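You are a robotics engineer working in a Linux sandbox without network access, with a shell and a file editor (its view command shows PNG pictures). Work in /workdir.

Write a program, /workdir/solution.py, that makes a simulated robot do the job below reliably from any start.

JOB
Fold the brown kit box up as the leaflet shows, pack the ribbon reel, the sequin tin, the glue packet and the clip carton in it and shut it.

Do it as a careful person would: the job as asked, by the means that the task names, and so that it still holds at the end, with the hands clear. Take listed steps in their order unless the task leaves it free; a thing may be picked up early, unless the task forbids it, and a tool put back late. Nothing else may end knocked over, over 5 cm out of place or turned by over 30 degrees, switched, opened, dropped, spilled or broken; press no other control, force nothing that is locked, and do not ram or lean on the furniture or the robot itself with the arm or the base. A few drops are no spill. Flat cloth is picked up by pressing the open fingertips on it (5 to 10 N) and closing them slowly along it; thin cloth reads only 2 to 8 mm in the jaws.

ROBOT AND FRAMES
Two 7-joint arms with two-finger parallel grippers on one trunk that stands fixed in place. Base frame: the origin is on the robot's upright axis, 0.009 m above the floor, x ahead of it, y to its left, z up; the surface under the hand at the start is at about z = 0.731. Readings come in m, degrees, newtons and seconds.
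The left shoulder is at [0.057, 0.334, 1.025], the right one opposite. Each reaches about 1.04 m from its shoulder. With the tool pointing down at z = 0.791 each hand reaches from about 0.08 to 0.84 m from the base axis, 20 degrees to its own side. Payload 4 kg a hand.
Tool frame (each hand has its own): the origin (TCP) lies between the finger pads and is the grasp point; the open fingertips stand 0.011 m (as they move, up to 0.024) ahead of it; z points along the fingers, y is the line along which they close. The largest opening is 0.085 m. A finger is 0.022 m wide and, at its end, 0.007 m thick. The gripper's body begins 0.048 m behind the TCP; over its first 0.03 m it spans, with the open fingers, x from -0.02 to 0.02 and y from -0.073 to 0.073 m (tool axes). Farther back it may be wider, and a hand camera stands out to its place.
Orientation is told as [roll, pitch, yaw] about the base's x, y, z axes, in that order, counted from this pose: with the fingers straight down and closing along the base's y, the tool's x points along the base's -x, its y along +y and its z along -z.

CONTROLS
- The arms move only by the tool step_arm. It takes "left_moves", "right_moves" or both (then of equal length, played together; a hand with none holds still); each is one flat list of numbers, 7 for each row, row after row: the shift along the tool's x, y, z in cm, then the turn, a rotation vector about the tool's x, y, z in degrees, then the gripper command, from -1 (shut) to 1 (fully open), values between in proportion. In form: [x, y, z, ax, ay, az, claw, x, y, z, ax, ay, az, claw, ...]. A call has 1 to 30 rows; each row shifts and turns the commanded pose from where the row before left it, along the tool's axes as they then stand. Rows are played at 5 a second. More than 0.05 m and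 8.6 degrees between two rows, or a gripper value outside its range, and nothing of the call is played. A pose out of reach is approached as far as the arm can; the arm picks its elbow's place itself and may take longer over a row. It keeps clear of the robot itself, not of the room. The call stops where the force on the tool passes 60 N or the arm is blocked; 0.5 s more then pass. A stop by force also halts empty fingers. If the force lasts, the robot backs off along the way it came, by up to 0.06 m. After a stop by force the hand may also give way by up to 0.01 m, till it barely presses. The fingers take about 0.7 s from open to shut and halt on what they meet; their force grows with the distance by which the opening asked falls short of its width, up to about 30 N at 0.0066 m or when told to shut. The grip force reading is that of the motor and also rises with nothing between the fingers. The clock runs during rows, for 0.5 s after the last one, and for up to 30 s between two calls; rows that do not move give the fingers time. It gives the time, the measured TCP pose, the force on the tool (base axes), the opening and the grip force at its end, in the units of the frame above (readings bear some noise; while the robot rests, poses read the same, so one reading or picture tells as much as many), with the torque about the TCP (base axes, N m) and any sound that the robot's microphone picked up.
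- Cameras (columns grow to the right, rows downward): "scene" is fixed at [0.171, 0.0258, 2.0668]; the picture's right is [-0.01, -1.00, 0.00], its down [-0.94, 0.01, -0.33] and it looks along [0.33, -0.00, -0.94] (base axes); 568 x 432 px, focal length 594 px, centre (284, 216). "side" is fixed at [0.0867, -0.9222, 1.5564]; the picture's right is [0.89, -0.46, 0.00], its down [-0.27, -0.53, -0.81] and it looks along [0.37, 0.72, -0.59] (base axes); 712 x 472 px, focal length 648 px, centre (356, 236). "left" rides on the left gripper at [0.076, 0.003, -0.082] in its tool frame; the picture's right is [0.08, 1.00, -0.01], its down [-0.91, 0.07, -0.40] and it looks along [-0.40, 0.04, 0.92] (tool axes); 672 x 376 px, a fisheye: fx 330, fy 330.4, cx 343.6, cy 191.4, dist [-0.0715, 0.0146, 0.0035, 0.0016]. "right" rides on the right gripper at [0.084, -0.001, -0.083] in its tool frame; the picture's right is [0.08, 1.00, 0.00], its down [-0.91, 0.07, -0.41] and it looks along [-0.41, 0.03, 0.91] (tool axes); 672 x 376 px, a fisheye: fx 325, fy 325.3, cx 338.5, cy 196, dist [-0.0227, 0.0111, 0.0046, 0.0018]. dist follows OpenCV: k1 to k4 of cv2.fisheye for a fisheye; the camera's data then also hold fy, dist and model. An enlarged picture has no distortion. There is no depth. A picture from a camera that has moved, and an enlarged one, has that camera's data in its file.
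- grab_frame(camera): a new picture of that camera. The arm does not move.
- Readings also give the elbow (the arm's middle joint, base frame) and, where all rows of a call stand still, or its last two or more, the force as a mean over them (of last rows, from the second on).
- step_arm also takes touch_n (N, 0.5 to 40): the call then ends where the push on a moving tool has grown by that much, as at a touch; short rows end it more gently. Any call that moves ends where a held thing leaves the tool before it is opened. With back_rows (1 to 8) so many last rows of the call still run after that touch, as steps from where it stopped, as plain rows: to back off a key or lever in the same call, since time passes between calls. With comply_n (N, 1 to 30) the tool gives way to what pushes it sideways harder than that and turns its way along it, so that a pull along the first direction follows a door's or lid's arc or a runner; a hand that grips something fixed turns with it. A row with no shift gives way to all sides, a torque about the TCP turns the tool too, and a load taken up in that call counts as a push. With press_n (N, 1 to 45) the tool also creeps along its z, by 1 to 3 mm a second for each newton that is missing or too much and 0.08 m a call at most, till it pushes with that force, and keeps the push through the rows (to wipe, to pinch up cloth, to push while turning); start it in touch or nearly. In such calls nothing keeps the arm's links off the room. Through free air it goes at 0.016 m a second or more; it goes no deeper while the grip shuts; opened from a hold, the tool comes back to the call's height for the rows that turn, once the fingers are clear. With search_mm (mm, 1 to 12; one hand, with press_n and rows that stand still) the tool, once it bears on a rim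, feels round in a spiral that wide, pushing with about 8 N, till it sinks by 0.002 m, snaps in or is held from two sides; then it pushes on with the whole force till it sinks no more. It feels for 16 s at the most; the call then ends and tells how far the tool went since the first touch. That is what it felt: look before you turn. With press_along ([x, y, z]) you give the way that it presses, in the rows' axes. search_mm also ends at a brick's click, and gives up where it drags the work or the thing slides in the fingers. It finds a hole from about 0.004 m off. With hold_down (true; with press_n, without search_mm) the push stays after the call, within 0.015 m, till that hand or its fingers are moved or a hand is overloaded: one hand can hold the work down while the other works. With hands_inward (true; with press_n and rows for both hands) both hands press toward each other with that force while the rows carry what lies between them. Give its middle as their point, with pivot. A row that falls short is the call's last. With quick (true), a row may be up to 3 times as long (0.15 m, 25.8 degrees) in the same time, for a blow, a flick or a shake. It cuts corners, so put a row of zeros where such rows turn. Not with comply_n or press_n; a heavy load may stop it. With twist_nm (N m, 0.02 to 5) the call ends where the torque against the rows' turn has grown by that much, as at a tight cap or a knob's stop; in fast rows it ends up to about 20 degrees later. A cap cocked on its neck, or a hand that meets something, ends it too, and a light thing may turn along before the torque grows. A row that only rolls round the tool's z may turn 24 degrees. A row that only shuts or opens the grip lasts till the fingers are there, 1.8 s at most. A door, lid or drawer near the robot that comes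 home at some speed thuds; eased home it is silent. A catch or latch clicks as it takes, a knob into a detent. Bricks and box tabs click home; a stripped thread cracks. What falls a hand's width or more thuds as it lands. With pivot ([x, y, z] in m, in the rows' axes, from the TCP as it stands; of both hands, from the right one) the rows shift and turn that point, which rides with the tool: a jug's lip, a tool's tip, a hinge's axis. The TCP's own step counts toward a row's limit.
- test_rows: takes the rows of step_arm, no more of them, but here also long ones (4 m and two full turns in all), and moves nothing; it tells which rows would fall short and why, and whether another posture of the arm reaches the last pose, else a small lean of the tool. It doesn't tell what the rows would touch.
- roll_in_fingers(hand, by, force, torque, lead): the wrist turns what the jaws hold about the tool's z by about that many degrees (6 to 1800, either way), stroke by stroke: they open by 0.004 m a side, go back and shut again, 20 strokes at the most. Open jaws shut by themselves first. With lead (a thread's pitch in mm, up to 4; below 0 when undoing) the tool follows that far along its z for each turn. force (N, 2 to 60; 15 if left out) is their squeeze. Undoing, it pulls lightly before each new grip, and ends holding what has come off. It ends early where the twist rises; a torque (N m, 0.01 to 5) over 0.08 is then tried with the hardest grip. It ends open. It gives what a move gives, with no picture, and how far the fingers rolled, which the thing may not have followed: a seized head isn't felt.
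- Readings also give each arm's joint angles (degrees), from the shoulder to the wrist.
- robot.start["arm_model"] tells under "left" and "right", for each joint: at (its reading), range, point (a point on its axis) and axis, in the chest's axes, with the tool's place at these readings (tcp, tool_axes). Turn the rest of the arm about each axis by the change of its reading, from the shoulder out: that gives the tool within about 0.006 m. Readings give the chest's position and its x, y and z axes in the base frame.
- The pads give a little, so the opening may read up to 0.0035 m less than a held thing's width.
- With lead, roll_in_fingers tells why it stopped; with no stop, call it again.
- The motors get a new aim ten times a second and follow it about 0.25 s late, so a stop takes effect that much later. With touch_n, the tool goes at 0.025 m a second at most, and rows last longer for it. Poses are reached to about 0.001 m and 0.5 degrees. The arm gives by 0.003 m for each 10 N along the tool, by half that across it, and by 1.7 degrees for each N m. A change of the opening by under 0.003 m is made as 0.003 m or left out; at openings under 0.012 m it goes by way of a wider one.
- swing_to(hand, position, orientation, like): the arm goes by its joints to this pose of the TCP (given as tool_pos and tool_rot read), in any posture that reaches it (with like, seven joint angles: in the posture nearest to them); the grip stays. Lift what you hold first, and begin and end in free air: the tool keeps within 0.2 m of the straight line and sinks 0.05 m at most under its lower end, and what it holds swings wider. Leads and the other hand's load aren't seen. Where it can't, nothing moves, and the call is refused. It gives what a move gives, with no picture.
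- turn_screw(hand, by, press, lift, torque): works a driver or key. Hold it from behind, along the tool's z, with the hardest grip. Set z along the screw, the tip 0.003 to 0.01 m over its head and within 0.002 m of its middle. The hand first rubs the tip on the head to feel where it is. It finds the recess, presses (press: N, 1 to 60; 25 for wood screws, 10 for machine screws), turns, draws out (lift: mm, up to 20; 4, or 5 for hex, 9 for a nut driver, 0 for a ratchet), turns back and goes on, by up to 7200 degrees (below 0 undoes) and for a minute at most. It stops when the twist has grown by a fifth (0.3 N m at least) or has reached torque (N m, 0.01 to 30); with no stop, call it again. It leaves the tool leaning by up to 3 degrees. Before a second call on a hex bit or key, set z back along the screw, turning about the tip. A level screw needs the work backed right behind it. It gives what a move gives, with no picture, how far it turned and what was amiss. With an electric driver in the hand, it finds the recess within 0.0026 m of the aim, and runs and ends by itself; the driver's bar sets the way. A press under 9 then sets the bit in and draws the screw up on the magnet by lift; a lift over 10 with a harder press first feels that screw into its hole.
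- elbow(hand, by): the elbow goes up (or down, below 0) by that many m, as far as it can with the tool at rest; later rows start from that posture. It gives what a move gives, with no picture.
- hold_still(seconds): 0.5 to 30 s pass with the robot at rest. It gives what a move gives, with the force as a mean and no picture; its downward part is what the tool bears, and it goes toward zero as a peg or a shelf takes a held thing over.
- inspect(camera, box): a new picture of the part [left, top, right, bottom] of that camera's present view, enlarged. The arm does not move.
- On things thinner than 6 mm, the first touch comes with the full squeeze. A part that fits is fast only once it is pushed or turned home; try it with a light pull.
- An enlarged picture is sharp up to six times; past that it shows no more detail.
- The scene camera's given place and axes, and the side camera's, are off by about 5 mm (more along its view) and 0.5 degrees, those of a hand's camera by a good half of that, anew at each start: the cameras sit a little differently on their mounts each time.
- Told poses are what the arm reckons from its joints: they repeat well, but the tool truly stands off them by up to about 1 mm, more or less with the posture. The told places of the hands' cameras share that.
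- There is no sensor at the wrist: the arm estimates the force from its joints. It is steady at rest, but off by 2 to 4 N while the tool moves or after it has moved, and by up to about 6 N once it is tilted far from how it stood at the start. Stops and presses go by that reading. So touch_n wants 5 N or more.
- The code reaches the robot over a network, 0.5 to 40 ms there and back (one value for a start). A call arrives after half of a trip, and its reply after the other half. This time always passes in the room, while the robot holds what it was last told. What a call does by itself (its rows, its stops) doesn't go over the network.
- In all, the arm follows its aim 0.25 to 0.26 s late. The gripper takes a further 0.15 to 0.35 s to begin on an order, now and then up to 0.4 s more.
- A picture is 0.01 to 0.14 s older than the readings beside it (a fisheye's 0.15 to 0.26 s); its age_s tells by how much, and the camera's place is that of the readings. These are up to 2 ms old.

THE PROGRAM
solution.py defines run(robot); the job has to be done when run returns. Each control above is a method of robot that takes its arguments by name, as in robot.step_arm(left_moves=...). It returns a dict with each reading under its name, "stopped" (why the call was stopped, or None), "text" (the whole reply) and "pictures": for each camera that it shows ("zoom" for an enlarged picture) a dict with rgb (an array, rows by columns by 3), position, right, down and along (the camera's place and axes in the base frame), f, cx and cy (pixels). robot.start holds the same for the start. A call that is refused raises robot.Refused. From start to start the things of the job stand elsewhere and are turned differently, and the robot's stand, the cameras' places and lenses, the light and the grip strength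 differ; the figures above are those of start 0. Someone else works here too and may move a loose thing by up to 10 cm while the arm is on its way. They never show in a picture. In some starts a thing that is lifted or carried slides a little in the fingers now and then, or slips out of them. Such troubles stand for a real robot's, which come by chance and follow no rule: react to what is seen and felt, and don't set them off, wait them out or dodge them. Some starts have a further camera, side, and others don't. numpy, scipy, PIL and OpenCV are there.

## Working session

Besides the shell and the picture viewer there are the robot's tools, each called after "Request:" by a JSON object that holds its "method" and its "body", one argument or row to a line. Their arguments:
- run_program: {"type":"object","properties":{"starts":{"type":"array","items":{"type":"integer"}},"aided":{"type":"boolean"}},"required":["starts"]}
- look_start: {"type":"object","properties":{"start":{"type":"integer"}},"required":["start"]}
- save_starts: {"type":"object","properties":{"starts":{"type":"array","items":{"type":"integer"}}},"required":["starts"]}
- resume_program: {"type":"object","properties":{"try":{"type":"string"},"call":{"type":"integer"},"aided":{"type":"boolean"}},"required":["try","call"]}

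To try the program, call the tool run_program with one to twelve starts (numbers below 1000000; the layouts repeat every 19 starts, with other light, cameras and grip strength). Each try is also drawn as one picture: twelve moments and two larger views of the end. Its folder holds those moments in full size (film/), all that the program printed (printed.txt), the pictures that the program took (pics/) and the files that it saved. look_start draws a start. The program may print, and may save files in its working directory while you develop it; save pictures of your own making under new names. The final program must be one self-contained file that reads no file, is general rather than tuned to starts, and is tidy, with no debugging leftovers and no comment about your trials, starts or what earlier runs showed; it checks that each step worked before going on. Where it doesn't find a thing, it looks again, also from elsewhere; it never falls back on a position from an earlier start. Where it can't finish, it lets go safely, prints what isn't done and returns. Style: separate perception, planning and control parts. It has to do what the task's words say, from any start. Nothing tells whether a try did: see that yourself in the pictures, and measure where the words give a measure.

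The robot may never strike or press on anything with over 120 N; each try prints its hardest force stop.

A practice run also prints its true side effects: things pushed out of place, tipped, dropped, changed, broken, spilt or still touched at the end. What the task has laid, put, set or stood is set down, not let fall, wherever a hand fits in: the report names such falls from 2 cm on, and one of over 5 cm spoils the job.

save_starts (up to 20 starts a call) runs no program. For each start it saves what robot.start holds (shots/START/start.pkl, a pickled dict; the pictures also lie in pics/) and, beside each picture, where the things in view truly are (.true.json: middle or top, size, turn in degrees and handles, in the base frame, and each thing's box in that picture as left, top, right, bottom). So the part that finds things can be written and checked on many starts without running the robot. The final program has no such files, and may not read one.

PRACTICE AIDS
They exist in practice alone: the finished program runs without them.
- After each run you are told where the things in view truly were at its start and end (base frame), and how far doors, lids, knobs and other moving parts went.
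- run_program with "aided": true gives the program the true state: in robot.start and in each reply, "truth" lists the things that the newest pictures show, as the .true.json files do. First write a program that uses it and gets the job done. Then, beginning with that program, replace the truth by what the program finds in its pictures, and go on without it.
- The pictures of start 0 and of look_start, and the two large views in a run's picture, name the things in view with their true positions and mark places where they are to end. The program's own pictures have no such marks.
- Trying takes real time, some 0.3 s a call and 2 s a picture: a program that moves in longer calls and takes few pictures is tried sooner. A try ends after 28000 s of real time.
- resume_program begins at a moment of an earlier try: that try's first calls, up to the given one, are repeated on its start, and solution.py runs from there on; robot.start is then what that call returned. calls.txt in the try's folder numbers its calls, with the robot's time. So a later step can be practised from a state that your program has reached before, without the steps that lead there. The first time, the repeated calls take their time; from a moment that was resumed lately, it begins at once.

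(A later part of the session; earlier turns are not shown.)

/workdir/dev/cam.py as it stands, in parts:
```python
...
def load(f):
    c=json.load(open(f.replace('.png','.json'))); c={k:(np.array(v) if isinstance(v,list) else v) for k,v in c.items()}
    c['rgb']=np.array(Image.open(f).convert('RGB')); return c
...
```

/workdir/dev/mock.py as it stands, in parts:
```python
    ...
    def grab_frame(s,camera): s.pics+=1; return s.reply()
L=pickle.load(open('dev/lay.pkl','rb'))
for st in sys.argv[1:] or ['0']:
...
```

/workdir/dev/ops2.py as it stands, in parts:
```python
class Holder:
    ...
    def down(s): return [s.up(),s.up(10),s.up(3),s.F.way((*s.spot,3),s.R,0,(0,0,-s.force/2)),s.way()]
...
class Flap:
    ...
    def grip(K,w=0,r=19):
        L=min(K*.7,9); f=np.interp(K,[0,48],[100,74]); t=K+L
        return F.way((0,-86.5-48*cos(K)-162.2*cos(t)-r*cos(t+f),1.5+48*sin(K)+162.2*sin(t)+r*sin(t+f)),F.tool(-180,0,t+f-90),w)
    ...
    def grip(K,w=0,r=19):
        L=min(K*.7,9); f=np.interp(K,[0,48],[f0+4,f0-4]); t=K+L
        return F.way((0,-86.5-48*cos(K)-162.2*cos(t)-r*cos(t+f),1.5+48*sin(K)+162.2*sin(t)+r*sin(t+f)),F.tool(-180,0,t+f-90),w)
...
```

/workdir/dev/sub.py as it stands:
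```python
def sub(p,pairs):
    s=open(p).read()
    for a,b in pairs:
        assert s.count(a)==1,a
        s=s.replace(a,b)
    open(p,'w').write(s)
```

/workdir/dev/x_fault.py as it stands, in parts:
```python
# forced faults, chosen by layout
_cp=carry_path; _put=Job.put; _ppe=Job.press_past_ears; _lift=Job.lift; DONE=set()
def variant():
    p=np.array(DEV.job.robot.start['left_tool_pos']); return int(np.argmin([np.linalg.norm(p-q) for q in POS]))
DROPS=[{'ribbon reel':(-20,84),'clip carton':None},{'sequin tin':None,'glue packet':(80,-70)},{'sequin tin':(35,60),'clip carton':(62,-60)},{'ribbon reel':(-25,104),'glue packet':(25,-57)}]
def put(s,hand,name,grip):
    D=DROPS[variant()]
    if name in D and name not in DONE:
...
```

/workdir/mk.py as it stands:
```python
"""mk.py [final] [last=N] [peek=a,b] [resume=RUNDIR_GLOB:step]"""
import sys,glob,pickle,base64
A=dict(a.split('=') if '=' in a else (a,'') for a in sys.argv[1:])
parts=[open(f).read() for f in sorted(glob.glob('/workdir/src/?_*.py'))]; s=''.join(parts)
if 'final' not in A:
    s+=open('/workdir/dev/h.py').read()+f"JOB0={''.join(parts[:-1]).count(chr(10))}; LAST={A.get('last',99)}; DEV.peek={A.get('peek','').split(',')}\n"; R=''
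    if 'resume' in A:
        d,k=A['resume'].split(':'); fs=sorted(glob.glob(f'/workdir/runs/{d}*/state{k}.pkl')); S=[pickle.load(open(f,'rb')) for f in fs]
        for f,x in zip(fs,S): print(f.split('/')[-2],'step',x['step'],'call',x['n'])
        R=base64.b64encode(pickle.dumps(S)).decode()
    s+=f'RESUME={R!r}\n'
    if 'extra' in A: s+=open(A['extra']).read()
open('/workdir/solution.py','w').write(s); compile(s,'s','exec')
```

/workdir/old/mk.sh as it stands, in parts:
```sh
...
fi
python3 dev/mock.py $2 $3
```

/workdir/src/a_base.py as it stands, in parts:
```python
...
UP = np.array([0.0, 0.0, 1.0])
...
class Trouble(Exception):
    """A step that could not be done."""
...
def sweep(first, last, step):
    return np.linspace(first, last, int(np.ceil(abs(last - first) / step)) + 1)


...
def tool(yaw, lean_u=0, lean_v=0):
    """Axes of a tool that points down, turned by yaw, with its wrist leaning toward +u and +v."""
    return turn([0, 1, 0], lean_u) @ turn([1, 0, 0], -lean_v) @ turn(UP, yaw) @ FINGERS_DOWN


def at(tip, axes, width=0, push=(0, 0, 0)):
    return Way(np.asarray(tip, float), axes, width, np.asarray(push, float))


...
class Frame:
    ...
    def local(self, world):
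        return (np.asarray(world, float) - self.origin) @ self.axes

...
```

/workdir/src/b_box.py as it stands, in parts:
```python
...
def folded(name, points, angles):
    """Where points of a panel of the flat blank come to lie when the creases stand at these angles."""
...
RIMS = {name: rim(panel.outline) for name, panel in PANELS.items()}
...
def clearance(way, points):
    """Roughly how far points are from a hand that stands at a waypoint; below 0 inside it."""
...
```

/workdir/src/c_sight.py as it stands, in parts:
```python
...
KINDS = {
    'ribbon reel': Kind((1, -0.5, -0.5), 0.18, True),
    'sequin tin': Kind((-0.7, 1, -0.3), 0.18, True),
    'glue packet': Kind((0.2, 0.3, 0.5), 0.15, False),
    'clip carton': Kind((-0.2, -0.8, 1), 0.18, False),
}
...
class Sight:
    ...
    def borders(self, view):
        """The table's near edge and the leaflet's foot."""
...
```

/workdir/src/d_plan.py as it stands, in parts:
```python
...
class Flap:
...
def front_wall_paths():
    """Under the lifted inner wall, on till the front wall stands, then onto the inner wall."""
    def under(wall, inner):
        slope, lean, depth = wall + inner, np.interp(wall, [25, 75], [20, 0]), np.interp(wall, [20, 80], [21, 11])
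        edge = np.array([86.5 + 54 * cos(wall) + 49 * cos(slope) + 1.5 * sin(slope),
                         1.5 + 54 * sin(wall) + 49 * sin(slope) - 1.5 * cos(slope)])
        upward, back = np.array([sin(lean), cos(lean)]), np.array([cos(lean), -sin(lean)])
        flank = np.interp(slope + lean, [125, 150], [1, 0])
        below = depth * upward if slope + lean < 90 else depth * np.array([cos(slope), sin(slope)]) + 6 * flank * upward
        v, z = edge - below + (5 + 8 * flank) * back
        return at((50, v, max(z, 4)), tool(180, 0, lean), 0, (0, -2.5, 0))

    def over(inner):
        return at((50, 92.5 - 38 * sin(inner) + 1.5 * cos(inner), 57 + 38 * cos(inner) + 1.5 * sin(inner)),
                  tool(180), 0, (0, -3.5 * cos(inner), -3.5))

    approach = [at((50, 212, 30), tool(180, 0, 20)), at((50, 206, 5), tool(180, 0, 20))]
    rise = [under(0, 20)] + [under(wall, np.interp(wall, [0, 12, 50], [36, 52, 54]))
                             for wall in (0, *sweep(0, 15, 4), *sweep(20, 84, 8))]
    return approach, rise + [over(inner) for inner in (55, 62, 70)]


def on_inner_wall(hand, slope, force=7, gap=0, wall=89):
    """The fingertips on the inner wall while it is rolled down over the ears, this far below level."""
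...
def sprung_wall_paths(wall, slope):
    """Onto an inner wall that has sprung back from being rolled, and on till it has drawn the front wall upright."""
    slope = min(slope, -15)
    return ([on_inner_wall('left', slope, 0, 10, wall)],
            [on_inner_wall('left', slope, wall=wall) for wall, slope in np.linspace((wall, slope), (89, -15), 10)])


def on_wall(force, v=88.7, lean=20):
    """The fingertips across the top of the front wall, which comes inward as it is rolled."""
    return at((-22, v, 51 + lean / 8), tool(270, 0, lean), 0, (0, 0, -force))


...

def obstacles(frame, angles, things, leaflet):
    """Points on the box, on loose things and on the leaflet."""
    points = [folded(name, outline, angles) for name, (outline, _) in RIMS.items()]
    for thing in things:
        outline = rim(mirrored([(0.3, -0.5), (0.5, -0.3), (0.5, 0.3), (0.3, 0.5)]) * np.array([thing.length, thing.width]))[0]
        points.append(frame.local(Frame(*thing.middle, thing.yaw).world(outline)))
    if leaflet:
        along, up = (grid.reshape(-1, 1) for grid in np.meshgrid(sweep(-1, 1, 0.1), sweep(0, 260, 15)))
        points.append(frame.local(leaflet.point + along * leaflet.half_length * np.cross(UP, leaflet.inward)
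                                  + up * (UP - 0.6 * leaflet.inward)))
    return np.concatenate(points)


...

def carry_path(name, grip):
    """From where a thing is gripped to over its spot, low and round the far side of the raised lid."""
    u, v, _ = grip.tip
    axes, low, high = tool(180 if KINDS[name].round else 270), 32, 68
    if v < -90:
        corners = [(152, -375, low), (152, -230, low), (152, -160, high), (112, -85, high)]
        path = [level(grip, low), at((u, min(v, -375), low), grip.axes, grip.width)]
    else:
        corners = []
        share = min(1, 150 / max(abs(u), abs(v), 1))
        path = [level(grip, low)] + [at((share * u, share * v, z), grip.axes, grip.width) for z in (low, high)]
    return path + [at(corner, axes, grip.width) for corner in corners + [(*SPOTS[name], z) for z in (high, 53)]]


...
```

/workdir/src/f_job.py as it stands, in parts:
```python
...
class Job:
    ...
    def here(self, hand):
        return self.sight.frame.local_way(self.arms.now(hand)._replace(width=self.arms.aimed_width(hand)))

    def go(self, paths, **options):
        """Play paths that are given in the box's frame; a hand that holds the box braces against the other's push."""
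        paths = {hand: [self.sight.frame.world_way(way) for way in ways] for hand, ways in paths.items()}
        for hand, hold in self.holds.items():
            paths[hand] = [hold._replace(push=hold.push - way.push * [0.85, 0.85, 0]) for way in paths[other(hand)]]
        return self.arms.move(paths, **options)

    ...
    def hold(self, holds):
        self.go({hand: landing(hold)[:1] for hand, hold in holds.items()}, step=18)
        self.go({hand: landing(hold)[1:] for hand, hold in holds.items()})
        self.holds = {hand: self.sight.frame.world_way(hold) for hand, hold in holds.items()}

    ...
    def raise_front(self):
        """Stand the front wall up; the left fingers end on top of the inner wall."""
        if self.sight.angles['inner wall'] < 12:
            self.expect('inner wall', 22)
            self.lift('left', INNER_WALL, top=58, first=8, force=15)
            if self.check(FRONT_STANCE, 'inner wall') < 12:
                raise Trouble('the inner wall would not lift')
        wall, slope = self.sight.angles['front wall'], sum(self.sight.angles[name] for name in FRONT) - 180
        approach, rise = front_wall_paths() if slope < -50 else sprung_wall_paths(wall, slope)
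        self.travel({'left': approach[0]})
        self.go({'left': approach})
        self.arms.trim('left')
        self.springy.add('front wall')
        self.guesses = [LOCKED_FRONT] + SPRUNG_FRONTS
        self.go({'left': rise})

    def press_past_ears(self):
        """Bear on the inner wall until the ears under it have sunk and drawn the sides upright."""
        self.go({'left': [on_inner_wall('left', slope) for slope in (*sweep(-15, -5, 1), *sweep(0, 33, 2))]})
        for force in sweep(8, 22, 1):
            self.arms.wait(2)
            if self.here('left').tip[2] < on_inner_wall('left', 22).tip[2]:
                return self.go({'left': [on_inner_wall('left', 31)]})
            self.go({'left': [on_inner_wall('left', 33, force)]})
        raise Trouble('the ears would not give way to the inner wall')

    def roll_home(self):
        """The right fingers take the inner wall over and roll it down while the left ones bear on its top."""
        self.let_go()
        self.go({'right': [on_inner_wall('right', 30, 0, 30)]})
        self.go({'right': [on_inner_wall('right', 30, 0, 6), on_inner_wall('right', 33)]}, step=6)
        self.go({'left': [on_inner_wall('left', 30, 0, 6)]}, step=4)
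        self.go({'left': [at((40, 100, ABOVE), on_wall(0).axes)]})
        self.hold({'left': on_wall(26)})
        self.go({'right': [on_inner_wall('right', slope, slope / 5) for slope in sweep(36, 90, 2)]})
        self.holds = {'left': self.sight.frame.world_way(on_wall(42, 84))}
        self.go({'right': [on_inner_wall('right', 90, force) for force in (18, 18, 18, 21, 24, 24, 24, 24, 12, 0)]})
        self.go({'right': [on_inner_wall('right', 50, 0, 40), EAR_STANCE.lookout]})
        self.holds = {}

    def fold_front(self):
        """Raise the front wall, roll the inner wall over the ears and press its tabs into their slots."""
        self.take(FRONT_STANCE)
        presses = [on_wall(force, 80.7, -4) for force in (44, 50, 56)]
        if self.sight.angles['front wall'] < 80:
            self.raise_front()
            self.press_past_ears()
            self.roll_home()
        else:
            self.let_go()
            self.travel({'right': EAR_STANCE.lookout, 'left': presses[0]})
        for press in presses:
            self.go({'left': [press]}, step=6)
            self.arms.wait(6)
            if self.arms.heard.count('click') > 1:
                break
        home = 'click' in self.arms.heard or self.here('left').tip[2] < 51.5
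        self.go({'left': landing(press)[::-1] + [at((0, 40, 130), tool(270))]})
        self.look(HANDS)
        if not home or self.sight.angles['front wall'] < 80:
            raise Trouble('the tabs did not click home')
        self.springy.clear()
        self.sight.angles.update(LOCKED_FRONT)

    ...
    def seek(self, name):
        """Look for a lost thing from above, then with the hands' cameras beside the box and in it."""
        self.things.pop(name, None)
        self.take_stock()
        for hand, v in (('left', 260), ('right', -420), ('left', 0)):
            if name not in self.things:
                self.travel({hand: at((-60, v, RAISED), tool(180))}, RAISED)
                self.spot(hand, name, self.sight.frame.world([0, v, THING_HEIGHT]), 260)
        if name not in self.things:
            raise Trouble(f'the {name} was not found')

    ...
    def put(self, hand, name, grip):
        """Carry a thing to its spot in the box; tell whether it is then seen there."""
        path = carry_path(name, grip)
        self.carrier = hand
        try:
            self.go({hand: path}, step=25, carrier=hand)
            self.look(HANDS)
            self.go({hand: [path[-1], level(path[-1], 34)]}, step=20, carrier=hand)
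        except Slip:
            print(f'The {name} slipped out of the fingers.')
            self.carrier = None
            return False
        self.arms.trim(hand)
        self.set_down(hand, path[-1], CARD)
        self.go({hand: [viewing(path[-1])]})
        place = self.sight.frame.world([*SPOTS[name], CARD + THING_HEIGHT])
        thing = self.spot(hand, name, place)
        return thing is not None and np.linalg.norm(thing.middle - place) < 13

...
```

View /workdir/pics/leaflets.png

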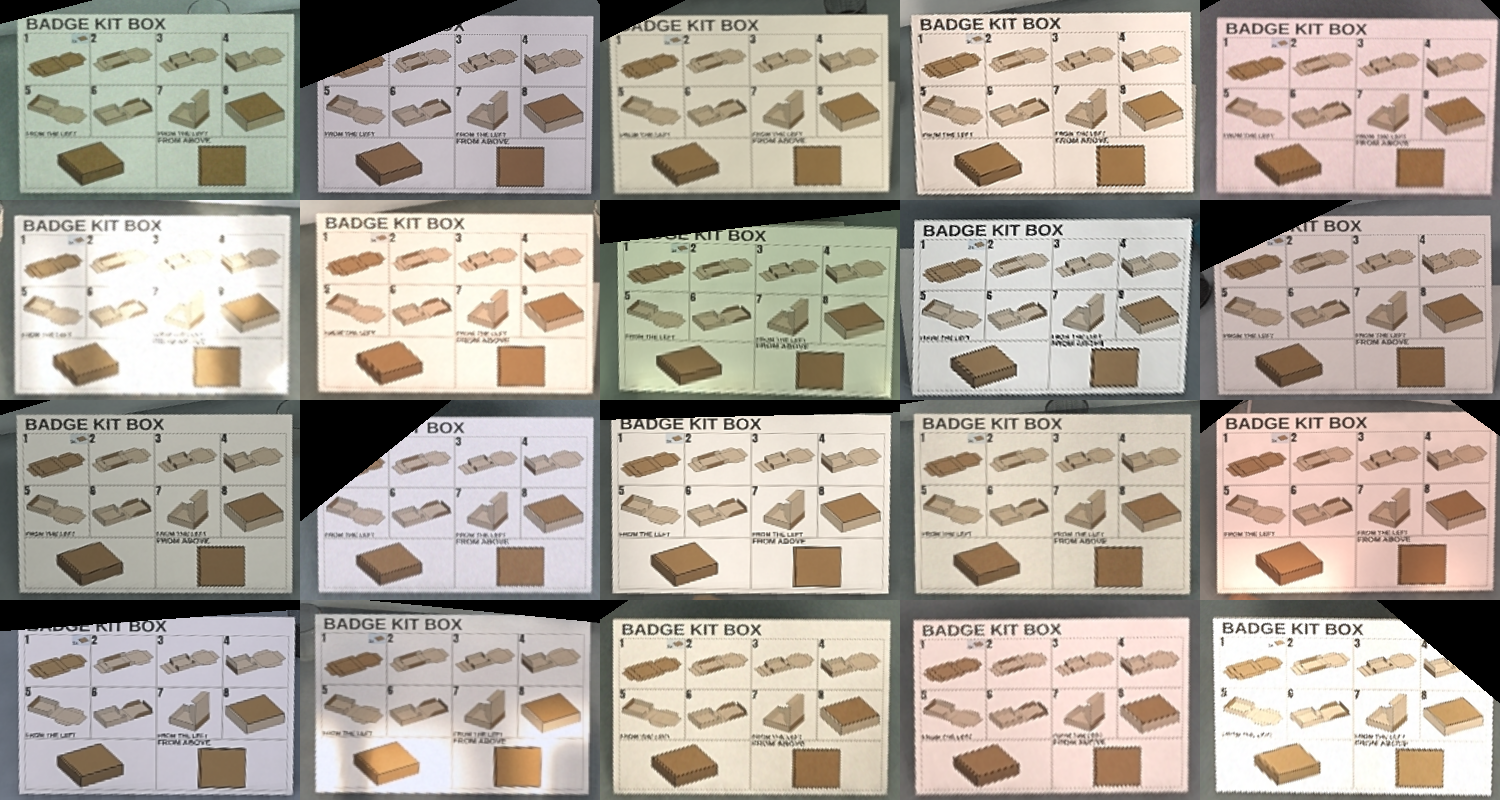

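```bash
cd /workdir && cp -r src old/src_057 && python3 - <<'E'
exec(open('dev/sub.py').read())
sub('src/d_plan.py',[
('''    """Under the lifted inner wall, on till the front wall stands, then onto the inner wall."""''',
 '''    """Under the lifted inner wall, on till the front wall stands, then onto the inner wall and down with it."""'''),
('''    return approach, rise + [over(inner) for inner in (55, 62, 70)]
''','''    roll = [on_inner_wall('left', slope) for slope in (*sweep(-15, -5, 1), *sweep(0, 33, 2))]
    return approach, rise + [over(inner) for inner in (55, 62, 70)], roll
'''),
('''    """Onto an inner wall that has sprung back from being rolled, and on till it has drawn the front wall upright."""
    slope = min(slope, -15)
    return ([on_inner_wall('left', slope, 0, 10, wall)],
            [on_inner_wall('left', slope, wall=wall) for wall, slope in np.linspace((wall, slope), (89, -15), 10)])
''','''    """Onto an inner wall that has sprung back from being rolled, on till it draws the front wall upright, and down."""
    slope = min(slope, -5)
    rise = [on_inner_wall('left', slope, 4, wall=wall) for wall, slope in np.linspace((wall, slope), (89, 10), 24)]
    return ([on_inner_wall('left', slope, 0, 10, wall)], [way._replace(push=way.push + [0, -3.5, 0]) for way in rise],
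            [on_inner_wall('left', slope) for slope in sweep(10, 33, 2)])
'''),
('''def obstacles(frame, angles, things, leaflet):
    """Points on the box, on loose things and on the leaflet."""
    points = [folded(name, outline, angles) for name, (outline, _) in RIMS.items()]
''','''def leaflet_points(frame, foot):
    """Points on the leaflet, which leans back from its foot."""
    if not foot:
        return np.zeros((0, 3))
    along, up = (grid.reshape(-1, 1) for grid in np.meshgrid(sweep(-1, 1, 0.1), sweep(0, 260, 15)))
    return frame.local(foot.point + along * foot.half_length * np.cross(UP, foot.inward) + up * (UP - 0.6 * foot.inward))


def obstacles(frame, angles, things, leaflet):
    """Points on the box, on loose things and on the leaflet."""
    points = [folded(name, outline, angles) for name, (outline, _) in RIMS.items()] + [leaflet_points(frame, leaflet)]
'''),
('''    if leaflet:
        along, up = (grid.reshape(-1, 1) for grid in np.meshgrid(sweep(-1, 1, 0.1), sweep(0, 260, 15)))
        points.append(frame.local(leaflet.point + along * leaflet.half_length * np.cross(UP, leaflet.inward)
                                  + up * (UP - 0.6 * leaflet.inward)))
''',''),
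('''def carry_path(name, grip):
    """From where a thing is gripped to over its spot, low and round the far side of the raised lid."""
    u, v, _ = grip.tip
    axes, low, high = tool(180 if KINDS[name].round else 270), 32, 68
    if v < -90:
        corners = [(152, -375, low), (152, -230, low), (152, -160, high), (112, -85, high)]
''','''def carry_path(name, grip, points):
    """From a grip to over the thing's spot: round the far side of the raised lid, as low as these points allow."""
    u, v, _ = grip.tip
    axes, low, high = tool(180 if KINDS[name].round else 270), 32, 68

    def room(z):
        return np.min([clearance(at((152, v, z), axes, grip.width), points) for v in sweep(-375, -160, 20)], initial=4)

    if v < -90:
        lane = max(sweep(low, 192, 10), key=room)
        corners = [(152, -375, lane), (152, -230, lane), (152, -160, max(lane, high)), (112, -85, max(lane, high))]
''')])
sub('src/f_job.py',[
('''        """Stand the front wall up; the left fingers end on top of the inner wall."""''','''        """Stand the front wall up; the left fingers end holding the inner wall down on the ears."""'''),
('''        approach, rise = front_wall_paths() if slope < -50 else sprung_wall_paths(wall, slope)''','''        approach, rise, roll = front_wall_paths() if slope < -85 else sprung_wall_paths(wall, slope)'''),
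('''        self.go({'left': rise})
''','''        self.go({'left': rise})
        self.go({'left': roll})
'''),
('''        self.go({'left': [on_inner_wall('left', slope) for slope in (*sweep(-15, -5, 1), *sweep(0, 33, 2))]})
''',''),
('''        self.hold({'left': on_wall(26)})
''','''        self.hold({'left': on_wall(26)})
        if self.here('left').tip[2] < 46:
            raise Trouble('the front wall is not standing')
'''),
('''self.here('left').tip[2] < 51.5''','''46 < self.here('left').tip[2] < 51.5'''),
('''        path = carry_path(name, grip)''','''        path = carry_path(name, grip, leaflet_points(self.sight.frame, self.borders[1]))''')])
s=open('dev/mock.py').read()
if 'LANE' not in s:
    s=s.replace("L=pickle.load(open('dev/lay.pkl'","_cp=carry_path\ndef carry_path(n,g,p):\n    r=_cp(n,g,p)\n    if g.tip[1]<-90: print('  LANE',n,r[2].tip[2],'%.0f'%min(clearance(at((152,v,32),r[2].axes,g.width),p).min() for v in sweep(-375,-160,20)))\n    return r\nL=pickle.load(open('dev/lay.pkl'")
    open('dev/mock.py','w').write(s)
E
python3 dev/mock.py $(seq 0 18) | grep -v roll_home | paste -sd' ' | sed 's/start/\nstart/g' | cut -c1-220
grep -h -A1 "hold:38 |l -2[0-9]" runs/056*/log.txt | grep hold:39; grep -h "fold_front:2[67][0-9] |l -2" runs/056*/log.txt
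```

```text
start 0   LANE glue packet 32.0 20   LANE clip carton 32.0 22 The box is folded, packed and shut.   calls 408 time 570 pictures 82 
start 1   LANE glue packet 32.0 13   LANE clip carton 32.0 13 The box is folded, packed and shut.   calls 409 time 574 pictures 82 
start 2   LANE glue packet 32.0 29   LANE clip carton 32.0 34 The box is folded, packed and shut.   calls 423 time 581 pictures 84 
start 3   LANE glue packet 32.0 20   LANE clip carton 32.0 22 The box is folded, packed and shut.   calls 417 time 579 pictures 84 
start 4   LANE glue packet 32.0 18   LANE clip carton 32.0 20 The box is folded, packed and shut.   calls 423 time 588 pictures 84 
start 5   LANE glue packet 42.0 2   LANE clip carton 32.0 5 The box is folded, packed and shut.   calls 417 time 581 pictures 84 
start 6   LANE glue packet 32.0 20   LANE clip carton 32.0 20 The box is folded, packed and shut.   calls 417 time 576 pictures 84 
start 7   LANE glue packet 32.0 34   LANE clip carton 32.0 35 The box is folded, packed and shut.   calls 399 time 558 pictures 80 
start 8   LANE glue packet 32.0 36   LANE clip carton 32.0 36 The box is folded, packed and shut.   calls 417 time 579 pictures 84 
start 9   LANE glue packet 32.0 23   LANE clip carton 32.0 23 The box is folded, packed and shut.   calls 417 time 575 pictures 84 
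start 10   LANE glue packet 32.0 13   LANE clip carton 32.0 14 The box is folded, packed and shut.   calls 417 time 581 pictures 84 
start 11   LANE glue packet 32.0 8   LANE clip carton 32.0 8 The box is folded, packed and shut.   calls 417 time 583 pictures 84 
start 12   LANE glue packet 32.0 13   LANE clip carton 32.0 16 The box is folded, packed and shut.   calls 408 time 570 pictures 82 
start 13   LANE glue packet 32.0 13   LANE clip carton 32.0 16 The box is folded, packed and shut.   calls 424 time 588 pictures 84 
start 14   LANE glue packet 32.0 14   LANE clip carton 32.0 19 The box is folded, packed and shut.   calls 417 time 579 pictures 84 
start 15   LANE glue packet 32.0 22   LANE clip carton 32.0 24 The box is folded, packed and shut.   calls 418 time 582 pictures 84 
start 16   LANE glue packet 32.0 22   LANE clip carton 32.0 26 The box is folded, packed and shut.   calls 417 time 576 pictures 84 
start 17   LANE glue packet 32.0 20   LANE clip carton 32.0 20 The box is folded, packed and shut.   calls 417 time 585 pictures 84 
start 18   LANE glue packet 32.0 16   LANE clip carton 32.0 21 The box is folded, packed and shut.   calls 417 time 583 pictures 84
#146 hold:39 |l -22.9,87.6,55.5 f=1,-3,-27
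#142 hold:39 |l -22.0,88.8,55.6 f=2,-1,-26
#151 hold:39 |l -22.1,88.4,55.8 f=1,-1,-28
#150 hold:39 |l -21.3,87.7,55.2 f=3,-3,-25
#142 hold:39 |l -23.4,87.6,55.8 f=5,-2,-26
#146 hold:39 |l -21.2,87.9,56.1 f=2,-1,-24
#142 hold:39 |l -22.5,88.1,55.6 f=3,-2,-26
#151 hold:39 |l -21.8,87.9,55.6 f=1,1,-28
#150 fold_front:269 |l -21.6,83.9,50.6 f=-1,-8,-38 SOUND click, click
#146 fold_front:269 |l -21.5,83.1,50.8 f=2,-4,-34 SOUND click, click
#155 fold_front:269 |l -21.6,81.3,50.6 f=4,-2,-35 SOUND click, click
#154 fold_front:269 |l -20.8,85.7,50.6 f=-1,-10,-40 SOUND click, click
#146 fold_front:269 |l -22.9,81.2,50.5 f=2,-3,-34 SOUND click, click
#150 fold_front:269 |l -20.4,83.3,50.9 f=-0,-4,-36 SOUND click, click
#146 fold_front:269 |l -22.2,82.5,50.6 f=1,-7,-31 SOUND click, click
#155 fold_front:269 |l -21.2,80.8,50.6 f=-0,-3,-34 SOUND click, click
```

```bash
cd /workdir && grep -E "put:.*STOP|slipped" runs/05[3-7]*/log.txt runs/05[3-7]*/printed.txt | cut -c1-220; grep -hE "fall|fell|drop|side effect" runs/05[4-7]*/printed.txt | cut -c1-250 | head -20; tail -5 runs/056_start90/printed.txt | cut -c1-300; python3 mk.py resume=057_start5:3 last=3 peek=raise_front,press_past_ears
```

```text
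runs/055_start67/log.txt:#295 put:375 |l 59.8,129.7,67.6 w=46.9 g=0 STOP in row 10 (left hand): the held thing left the tool; the c
runs/055_start69/log.txt:#276 put:375 |l -32.9,22.4,68.6 w=41.1 g=0 STOP in row 16 (left hand): the held thing left the tool; the c
runs/056_start82/log.txt:#254 put:380 |l -10.4,173.7,30.4 w=46.7 g=0 STOP in row 9 (left hand): the held thing left the tool; the co
runs/056_start87/log.txt:#316 put:380 |r -44.1,-376.8,31.7 w=39.7 g=0 STOP in row 3 (right hand): the held thing left the tool; the c
runs/056_start92/log.txt:#302 put:380 |r 151.8,-165.6,65.5 w=40.3 g=0 STOP in row 21 (right hand): the held thing left the tool; the 
The box is folded, packed and shut.
057_start5 step 3 call 129
```

Request:
{"method": "resume_program", "body": {
  "try": "057_start5",
  "call": 129,
  "aided": true
}}

```text
start 5: the program ran to its end; ended at 289 s after 36 calls; force stops 0; side effects: none; picture: runs/058_start5/film.png
truly, at the start (base frame, m): brown kit box middle [0.566, 0.078, 0.733], turned 157.0 degrees; ribbon reel middle [0.589, 0.318, 0.74], turned -81.0 degrees; brown kit box inside top [0.565, 0.077, 0.734], turned 157.0 degrees; sequin tin middle [0.649, 0.34, 0.742], turned -97.0 degrees; glue packet middle [0.446, -0.397, 0.74], turned -134.0 degrees; clip carton middle [0.59, -0.331, 0.74], turned -83.0 degrees; brown kit box right front ear middle [0.513, 0.223, 0.733], turned to -0.0 degrees (shut 90.0, open 0.0); brown kit box right side middle [0.469, 0.12, 0.733], turned to 0.0 degrees (shut 90.0, open 0.0); brown kit box left lid wing middle [0.568, -0.161, 0.733], turned to 0.0 degrees (shut 90.0, open 0.0); brown kit box front wall middle [0.609, 0.18, 0.733], turned to -0.0 degrees (shut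 90.0, open 0.0); brown kit box lid middle [0.481, -0.121, 0.733], turned to 0.0 degrees (shut 90.0, open 0.0); brown kit box wall top middle [0.62, 0.205, 0.733], turned to -0.0 degrees (shut 90.0, open 0.0); brown kit box inner wall middle [0.631, 0.23, 0.733], turned to 0.0 degrees (shut 90.0, open 0.0); brown kit box lid flap middle [0.442, -0.214, 0.733], turned to 0.0 degrees (shut 90.0, open 0.0); brown kit box back wall middle [0.523, -0.024, 0.733], turned to -0.0 degrees (shut 90.0, open 0.0); brown kit box left back ear middle [0.62, -0.065, 0.733], turned to 0.0 degrees (shut 90.0, open 0.0)
truly, at the end (base frame, m): brown kit box middle [0.549, 0.08, 0.733], turned 157.0 degrees; ribbon reel middle [0.589, 0.318, 0.74], turned -81.0 degrees; brown kit box inside top [0.548, 0.078, 0.734], turned 157.0 degrees; sequin tin middle [0.649, 0.34, 0.742], turned -97.0 degrees; glue packet middle [0.446, -0.397, 0.74], turned -134.0 degrees; clip carton middle [0.59, -0.331, 0.74], turned -83.0 degrees; brown kit box wall top middle [0.582, 0.157, 0.781], turned to 91.8 degrees (shut 90.0, open 0.0); brown kit box inner wall middle [0.581, 0.153, 0.757], turned to 87.3 degrees (shut 90.0, open 0.0); brown kit box front wall middle [0.584, 0.16, 0.757], turned to 89.4 degrees (shut 90.0, open 0.0); brown kit box left side middle [0.624, 0.048, 0.757], turned to 89.6 degrees (shut 90.0, open 0.0); brown kit box right side middle [0.474, 0.112, 0.757], turned to 89.6 degrees (shut 90.0, open 0.0); brown kit box lid middle [0.463, -0.119, 0.733], turned to 0.2 degrees (shut 90.0, open 0.0); brown kit box back wall middle [0.505, -0.022, 0.733], turned to -0.2 degrees (shut 90.0, open 0.0); brown kit box right back ear middle [0.465, 0.022, 0.757], turned to 83.1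 degrees (shut 90.0, open 0.0); brown kit box left back ear middle [0.566, -0.02, 0.757], turned to 84.9 degrees (shut 90.0, open 0.0); brown kit box right lid wing middle [0.374, -0.084, 0.733], turned to 0.0 degrees (shut 90.0, open 0.0)
truly, parts that move: brown kit box right front ear turns from 90 (shut) to 0 (open) degrees: -0 at the start, -12.8 to 158.4 on the way, 89.6 at the end; brown kit box right side turns from 90 (shut) to 0 (open) degrees: 0 at the start, 0 to 140.6 on the way, 89.6 at the end; brown kit box left lid wing turns from 90 (shut) to 0 (open) degrees: 0 at the start, 0 to 0 on the way, 0 at the end; brown kit box front wall turns from 90 (shut) to 0 (open) degrees: -0 at the start, -0.1 to 92 on the way, 89.4 at the end; brown kit box lid turns from 90 (shut) to 0 (open) degrees: 0 at the start, -1.1 to 0.2 on the way, 0.2 at the end; brown kit box wall top turns from 90 (shut) to 0 (open) degrees: -0 at the start, -0 to 93.1 on the way, 91.8 at the end; brown kit box inner wall turns from 90 (shut) to 0 (open) degrees: 0 at the start, 0 to 122.9 on the way, 87.3 at the end; brown kit box lid flap turns from 90 (shut) to 0 (open) degrees: 0 at the start, 0 to 0 on the way, 0 at the end
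The box is folded, packed and shut.
```

```bash
cd /workdir && for s in 8 10; do echo -- $s; grep -A22 "FORCED" runs/057_start$s/log.txt | grep -E "FORCED|  #|FAILED|==" | cut -c1-130 | head -40; ls runs/057_start$s/pics | grep png | tail -5; done
```

```text
-- 8
FORCED DROP sequin tin
  #279 fit 1.00 552.9,64.3,-1.4 
  #279 scene sequin tin: none
  #279 scene glue packet: 465.5,-405.5,71.6,48.8,39.3 err -1.5,1.5,-1.4,0.8,0.3
  #279 scene clip carton: 680.4,-383.4,35.5,56.7,38.6 err -0.6,3.6,-1.5,2.7,3.6
  #282 left sequin tin: none
  #285 right sequin tin: none
  #288 left sequin tin: none
FAILED Trouble('the sequin tin was not found') 
== 6 pack the things call 291 t=496
  #293 fit 1.00 552.9,64.4,-1.4 
  #293 scene sequin tin: none
  #293 scene glue packet: 465.6,-405.2,71.6,48.2,39.3 err -1.4,1.8,-1.4,0.2,0.3
  #293 scene clip carton: 680.5,-383.3,35.5,56.5,38.6 err -0.5,3.7,-1.5,2.5,3.6
  #295 fit 1.00 552.9,64.4,-1.5 
  #295 scene sequin tin: none
  #295 scene glue packet: 465.3,-405.1,71.6,48.2,38.7 err -1.7,1.9,-1.4,0.2,-0.3
350_scene.png
352_scene.png
355_left.png
358_right.png
361_left.png
-- 10
FORCED DROP ribbon reel
  #264 fit 1.00 423.5,32.3,13.5 
  #264 scene ribbon reel: none
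  #264 scene sequin tin: 470.5,292.5,45.0,56.6,49.5 err -3.5,-4.5,0.0,5.6,-1.5
  #264 scene glue packet: 434.6,-357.9,-56.3,59.6,44.7 err -3.4,2.1,-0.3,7.6,3.7
  #264 scene clip carton: 513.6,-380.1,56.3,60.8,48.5 err -4.4,3.9,1.3,0.8,9.5
  #267 left ribbon reel: none
  #270 right ribbon reel: none
  #273 left ribbon reel: none
FAILED Trouble('the ribbon reel was not found') 
== 6 pack the things call 276 t=492
  #278 fit 1.00 423.6,32.3,13.5 
  #278 scene ribbon reel: none
  #278 scene sequin tin: 471.0,292.0,45.0,56.6,48.1 err -3.0,-5.0,0.0,5.6,-2.9
  #278 scene glue packet: 435.0,-358.0,-56.3,59.1,44.1 err -3.0,2.0,-0.3,7.1,3.1
  #278 scene clip carton: 513.6,-380.1,56.3,59.6,47.4 err -4.4,3.9,1.3,-0.4,8.4
333_scene.png
335_scene.png
338_left.png
341_right.png
344_left.png
```

```bash
cd /workdir; cat runs/058_start5/log.txt | cut -c1-130 | grep -v fit | tail -32; python3 - <<'E'
import cv2,numpy as np
a=[cv2.imread(f) for f in('runs/057_start8/pics/361_left.png','runs/057_start10/pics/338_left.png','runs/057_start8/pics/355_left.png','runs/057_start10/pics/344_left.png')]
cv2.imwrite('pics/a.png',np.vstack([np.hstack(a[:2]),np.hstack(a[2:])]))
E
```

```text
== 3 fold the front wall call 129 t=0
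#130 take:51 |l -41,219,129
#131 take:52 |r -1,-32,110
#133 look:77 left T: A=52 B=2 C=66 S+=82 S-=84 FE+=88 FE-=88 BE+=85 BE-=83
#134 hold:38 |r -0.7,-33.0,14.8
#135 hold:39 |r -1.0,-32.3,6.5 f=1,-1,-29
#136 raise_front:226 |l 49,125,80 T:
#138 raise_front:227 |l 49,125,73 T:
#140 raise_front:231 |l 49.4,47.8,61.5 T: A=79 B=5 C=96
#142 raise_front:231 |l 50.1,40.4,53.2 T: A=85 B=6 C=102 FE+=90
#144 raise_front:232 |l 49.9,44.7,40.7 f=-2,6,-2 T: A=87 B=7 C=120 S+=86 S-=86
#146 press_past_ears:237 |l 49.7,46.9,39.6 f=-2,5,-1 T: C=123
#148 press_past_ears:239 T:
#150 let_go:44 |l 50.0,50.1,40.2 |r -2,-33,81
#151 roll_home:246 |r -24.2,38.5,65.6
#152 roll_home:247 |r -25.0,49.7,31.3
#153 roll_home:248 |l 50.5,43.1,49.0
#154 roll_home:249 |l 41,100,80
#155 hold:38 |l -20.8,87.7,62.9
#156 hold:39 |l -20.5,88.3,58.1 f=3,1,-31
#157 roll_home:253 |l -20.4,78.4,55.3 f=-1,-1,-24 |r -27.7,73.1,15.2 f=3,10,-3
#158 roll_home:255 |l -20.6,84.6,54.2 f=-2,0,-35 |r -23.9,70.6,12.1 SOUND click, click
#159 roll_home:256 |r -2,-171,130
#160 fold_front:271 |l -20.1,78.3,50.1 f=1,3,-34
#162 fold_front:276 |l 1,40,130
#164 look:77 left T: A=89 B=92 C=87 S+=90 S-=90 FE-=90 box -1.6,5.9,0.3
== end t=289
```

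View /workdir/pics/a.png

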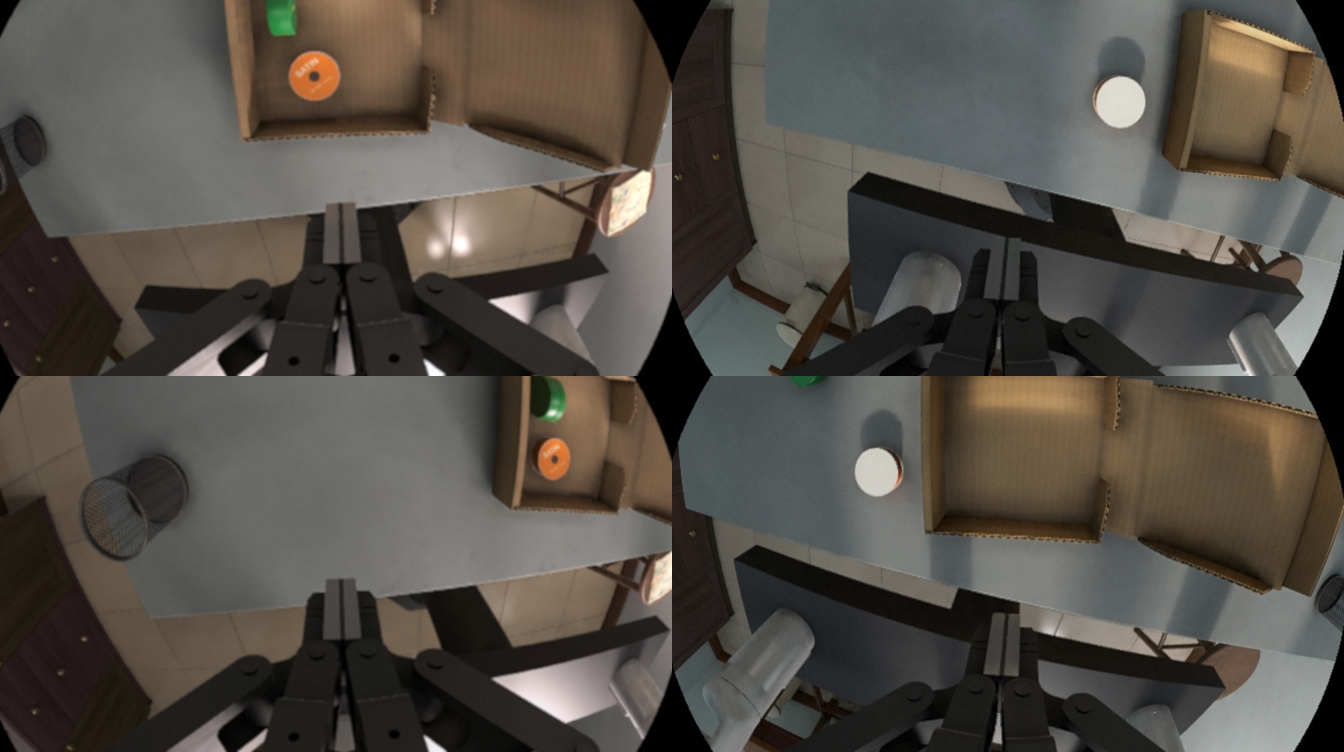

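```bash
cd /workdir && sed -i 's/at((-60, v, RAISED), tool(180))/at((40, v, RAISED), tool(180))/' src/f_job.py && grep -n "at((40, v, RAISED)" src/f_job.py && python3 mk.py final && cp -r src old/src_059 && wc -l solution.py
```

```text
338:                self.travel({hand: at((40, v, RAISED), tool(180))}, RAISED)
1439 solution.py
```

Request:
{"method": "run_program", "body": {
  "starts": [190,191,192,193,194,195,196,197,198,199,200,201]
}}

```text
start 190: the program ran to its end; ended at 633 s after 352 calls; force stops 0; side effects: none; picture: runs/059_start190/film.png
truly, at the start (base frame, m): brown kit box middle [0.594, 0.102, 0.732], turned 177.0 degrees; ribbon reel middle [0.512, 0.345, 0.74], turned -66.0 degrees; brown kit box inside top [0.594, 0.1, 0.734], turned 177.0 degrees; sequin tin middle [0.617, 0.333, 0.74], turned -93.0 degrees; glue packet middle [0.485, -0.352, 0.74], turned -113.0 degrees; clip carton middle [0.649, -0.341, 0.739], turned -75.0 degrees; brown kit box lid flap middle [0.58, -0.215, 0.732], turned to 0.0 degrees (shut 90.0, open 0.0); brown kit box right lid wing middle [0.489, -0.113, 0.732], turned to 0.0 degrees (shut 90.0, open 0.0); brown kit box inner wall middle [0.602, 0.267, 0.732], turned to 0.0 degrees (shut 90.0, open 0.0); brown kit box lid middle [0.585, -0.114, 0.732], turned to 0.0 degrees (shut 90.0, open 0.0); brown kit box wall top middle [0.6, 0.24, 0.732], turned to -0.0 degrees (shut 90.0, open 0.0); brown kit box right front ear middle [0.494, 0.219, 0.732], turned to -0.0 degrees (shut 90.0, open 0.0); brown kit box front wall middle [0.599, 0.213, 0.732], turned to -0.0 degrees (shut 90.0, open 0.0); brown kit box left lid wing middle [0.68, -0.121, 0.732], turned to 0.0 degrees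 (shut 90.0, open 0.0); brown kit box right back ear middle [0.484, -0.003, 0.732], turned to 0.0 degrees (shut 90.0, open 0.0); brown kit box back wall middle [0.589, -0.009, 0.732], turned to -0.0 degrees (shut 90.0, open 0.0)
truly, at the end (base frame, m): brown kit box middle [0.548, 0.058, 0.732], turned -175.0 degrees; ribbon reel middle [0.511, 0.075, 0.743], turned -36.0 degrees; brown kit box inside top [0.548, 0.056, 0.734], turned -175.0 degrees; sequin tin middle [0.576, 0.082, 0.743], turned -63.0 degrees; glue packet middle [0.521, 0.014, 0.743], turned -85.0 degrees; clip carton middle [0.581, 0.019, 0.742], turned -85.0 degrees; brown kit box wall top middle [0.54, 0.141, 0.78], turned to 91.6 degrees (shut 90.0, open 0.0); brown kit box front wall middle [0.54, 0.144, 0.756], turned to 89.4 degrees (shut 90.0, open 0.0); brown kit box inner wall middle [0.54, 0.137, 0.756], turned to 87.5 degrees (shut 90.0, open 0.0); brown kit box lid flap middle [0.541, 0.133, 0.754], turned to 84.9 degrees (shut 90.0, open 0.0); brown kit box left front ear middle [0.592, 0.146, 0.756], turned to 89.6 degrees (shut 90.0, open 0.0); brown kit box right front ear middle [0.488, 0.136, 0.756], turned to 89.6 degrees (shut 90.0, open 0.0); brown kit box lid middle [0.548, 0.051, 0.777], turned to 94.8 degrees (shut 90.0, open 0.0); brown kit box left side middle [0.629, 0.065, 0.756], turned to 89.6 degrees (shut 90.0, open 0.0); brown kit box left lid wing middle [0.623, 0.06, 0.758], turned to 96.6 degrees (shut 90.0, open 0.0); brown kit box right lid wing middle [0.474, 0.047, 0.758], turned to 97.7 degrees (shut 90.0, open 0.0)
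truly, parts that move: brown kit box lid flap turns from 90 (shut) to 0 (open) degrees: 0 at the start, 0 to 108.4 on the way, 84.9 at the end; brown kit box right lid wing turns from 90 (shut) to 0 (open) degrees: 0 at the start, 0 to 165.3 on the way, 97.7 at the end; brown kit box inner wall turns from 90 (shut) to 0 (open) degrees: 0 at the start, 0 to 124.3 on the way, 87.5 at the end; brown kit box lid turns from 90 (shut) to 0 (open) degrees: 0 at the start, 0 to 94.8 on the way, 94.8 at the end; brown kit box wall top turns from 90 (shut) to 0 (open) degrees: -0 at the start, -0.1 to 92.8 on the way, 91.6 at the end; brown kit box right front ear turns from 90 (shut) to 0 (open) degrees: -0 at the start, -9.8 to 153.9 on the way, 89.6 at the end; brown kit box front wall turns from 90 (shut) to 0 (open) degrees: -0 at the start, -0.1 to 93.6 on the way, 89.4 at the end; brown kit box left lid wing turns from 90 (shut) to 0 (open) degrees: 0 at the start, 0 to 163.3 on the way, 96.6 at the end
The box is folded, packed and shut.

start 191: the program ran to its end; ended at 407 s after 234 calls; force stops 1, the hardest at 62 N; side effects: none; picture: runs/059_start191/film.png
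truly, at the start (base frame, m): brown kit box middle [0.425, 0.105, 0.735], turned 156.0 degrees; ribbon reel middle [0.437, 0.362, 0.742], turned -88.0 degrees; brown kit box inside top [0.424, 0.103, 0.736], turned 156.0 degrees; sequin tin middle [0.529, 0.384, 0.744], turned -91.0 degrees; glue packet middle [0.398, -0.291, 0.744], turned -116.0 degrees; clip carton middle [0.497, -0.324, 0.743], turned -125.0 degrees; brown kit box left back ear middle [0.477, -0.038, 0.735], turned to 0.0 degrees (shut 90.0, open 0.0); brown kit box left lid wing middle [0.425, -0.134, 0.735], turned to 0.0 degrees (shut 90.0, open 0.0); brown kit box left side middle [0.522, 0.063, 0.735], turned to -0.0 degrees (shut 90.0, open 0.0); brown kit box back wall middle [0.381, 0.003, 0.735], turned to -0.0 degrees (shut 90.0, open 0.0); brown kit box lid middle [0.338, -0.093, 0.735], turned to -0.0 degrees (shut 90.0, open 0.0); brown kit box inner wall middle [0.491, 0.256, 0.735], turned to 0.0 degrees (shut 90.0, open 0.0); brown kit box wall top middle [0.48, 0.232, 0.735], turned to -0.0 degrees (shut 90.0, open 0.0); brown kit box right front ear middle [0.373, 0.25, 0.735], turned to -0.0 degrees (shut 90.0, open 0.0); brown kit box front wall middle [0.469, 0.206, 0.735], turned to -0.0 degrees (shut 90.0, open 0.0); box leaflet middle [0.752, 0.096, 0.866], turned -104.0 degrees
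truly, at the end (base frame, m): brown kit box middle [0.429, 0.05, 0.735], turned 148.0 degrees; ribbon reel middle [0.437, 0.362, 0.742], turned -88.0 degrees; brown kit box inside top [0.428, 0.049, 0.736], turned 148.0 degrees; sequin tin middle [0.529, 0.384, 0.744], turned -91.0 degrees; glue packet middle [0.398, -0.291, 0.744], turned -116.0 degrees; clip carton middle [0.497, -0.324, 0.743], turned -125.0 degrees; brown kit box wall top middle [0.472, 0.121, 0.783], turned to 93.8 degrees (shut 90.0, open 0.0); brown kit box inner wall middle [0.47, 0.118, 0.759], turned to 85.3 degrees (shut 90.0, open 0.0); brown kit box front wall middle [0.474, 0.124, 0.759], turned to 89.4 degrees (shut 90.0, open 0.0); brown kit box left front ear middle [0.517, 0.094, 0.759], turned to 89.6 degrees (shut 90.0, open 0.0); brown kit box right front ear middle [0.428, 0.149, 0.759], turned to 89.6 degrees (shut 90.0, open 0.0); brown kit box lid middle [0.315, -0.134, 0.735], turned to 0.0 degrees (shut 90.0, open 0.0); brown kit box left side middle [0.498, 0.008, 0.759], turned to 89.7 degrees (shut 90.0, open 0.0); brown kit box right side middle [0.359, 0.093, 0.759], turned to 89.7 degrees (shut 90.0, open 0.0); brown kit box lid flap middle [0.263, -0.22, 0.735], turned to 0.1 degrees (shut 90.0, open 0.0); brown kit box left lid wing middle [0.395, -0.187, 0.735], turned to 0.1 degrees (shut 90.0, open 0.0)
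truly, parts that move: brown kit box left back ear turns from 90 (shut) to 0 (open) degrees: 0 at the start, -9.7 to 150.5 on the way, 84.2 at the end; brown kit box left lid wing turns from 90 (shut) to 0 (open) degrees: 0 at the start, 0 to 0.1 on the way, 0.1 at the end; brown kit box left side turns from 90 (shut) to 0 (open) degrees: -0 at the start, -0 to 139.2 on the way, 89.7 at the end; brown kit box back wall turns from 90 (shut) to 0 (open) degrees: -0 at the start, -0.3 to -0 on the way, -0 at the end; brown kit box lid turns from 90 (shut) to 0 (open) degrees: -0 at the start, -0 to 0.1 on the way, 0 at the end; brown kit box inner wall turns from 90 (shut) to 0 (open) degrees: 0 at the start, 0 to 108.1 on the way, 85.3 at the end; brown kit box wall top turns from 90 (shut) to 0 (open) degrees: -0 at the start, -0 to 93.8 on the way, 93.8 at the end; brown kit box right front ear turns from 90 (shut) to 0 (open) degrees: -0 at the start, -12.6 to 126.4 on the way, 89.6 at the end
Could not fold the ears: stopped in row 15 (left hand): the arm was blocked; the commanded pose is now the measured one.
Could not fold the front wall: the ears would not give way to the inner wall.
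Could not fold the wings and the flap: stopped in row 4 (right hand): the force on the tool passed its limit at 62 N (the readings are from after the stop); the commanded pose is now the measured one.
Could not fold the wings and the flap: a path could not be followed.
Could not fold the wings and the flap: a path could not be followed.
Not done: fold the wings and the flap, fold the back wall, pack the things, shut the lid.

start 192: the program ran to its end; ended at 624 s after 370 calls; force stops 0; side effects: none; picture: runs/059_start192/film.png
truly, at the start (base frame, m): brown kit box middle [0.464, 0.129, 0.75], turned 139.0 degrees; ribbon reel middle [0.392, 0.374, 0.757], turned -100.0 degrees; brown kit box inside top [0.463, 0.127, 0.751], turned 139.0 degrees; sequin tin middle [0.503, 0.413, 0.758], turned -72.0 degrees; glue packet middle [0.439, -0.256, 0.758], turned -85.0 degrees; clip carton middle [0.59, -0.278, 0.757], turned -80.0 degrees; brown kit box right front ear middle [0.457, 0.283, 0.75], turned to -0.0 degrees (shut 90.0, open 0.0); brown kit box left back ear middle [0.472, -0.024, 0.75], turned to 0.0 degrees (shut 90.0, open 0.0); brown kit box front wall middle [0.536, 0.213, 0.75], turned to -0.0 degrees (shut 90.0, open 0.0); brown kit box wall top middle [0.554, 0.233, 0.75], turned to -0.0 degrees (shut 90.0, open 0.0); brown kit box left lid wing middle [0.393, -0.1, 0.75], turned to 0.0 degrees (shut 90.0, open 0.0); brown kit box inner wall middle [0.572, 0.254, 0.75], turned to 0.0 degrees (shut 90.0, open 0.0); brown kit box right side middle [0.384, 0.198, 0.75], turned to 0.0 degrees (shut 90.0, open 0.0); brown kit box left side middle [0.544, 0.06, 0.75], turned to -0.0 degrees (shut 90.0, open 0.0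); brown kit box left front ear middle [0.617, 0.145, 0.75], turned to -0.0 degrees (shut 90.0, open 0.0); brown kit box back wall middle [0.392, 0.045, 0.75], turned to -0.0 degrees (shut 90.0, open 0.0)
truly, at the end (base frame, m): brown kit box middle [0.49, 0.144, 0.75], turned -176.0 degrees; ribbon reel middle [0.454, 0.162, 0.76], turned -70.0 degrees; brown kit box inside top [0.49, 0.142, 0.751], turned -176.0 degrees; sequin tin middle [0.519, 0.167, 0.761], turned -44.0 degrees; glue packet middle [0.465, 0.099, 0.761], turned -86.0 degrees; clip carton middle [0.524, 0.102, 0.76], turned -85.0 degrees; brown kit box wall top middle [0.484, 0.227, 0.798], turned to 91.1 degrees (shut 90.0, open 0.0); brown kit box front wall middle [0.483, 0.23, 0.774], turned to 89.4 degrees (shut 90.0, open 0.0); brown kit box inner wall middle [0.484, 0.223, 0.774], turned to 88.1 degrees (shut 90.0, open 0.0); brown kit box lid flap middle [0.484, 0.219, 0.771], turned to 86.3 degrees (shut 90.0, open 0.0); brown kit box right front ear middle [0.431, 0.223, 0.774], turned to 89.6 degrees (shut 90.0, open 0.0); brown kit box left front ear middle [0.536, 0.231, 0.774], turned to 89.6 degrees (shut 90.0, open 0.0); brown kit box lid middle [0.49, 0.137, 0.794], turned to 93.6 degrees (shut 90.0, open 0.0); brown kit box right lid wing middle [0.416, 0.134, 0.776], turned to 98.1 degrees (shut 90.0, open 0.0); brown kit box right side middle [0.408, 0.137, 0.774], turned to 89.5 degrees (shut 90.0, open 0.0); brown kit box left lid wing middle [0.565, 0.146, 0.776], turned to 97.7 degrees (shut 90.0, open 0.0)
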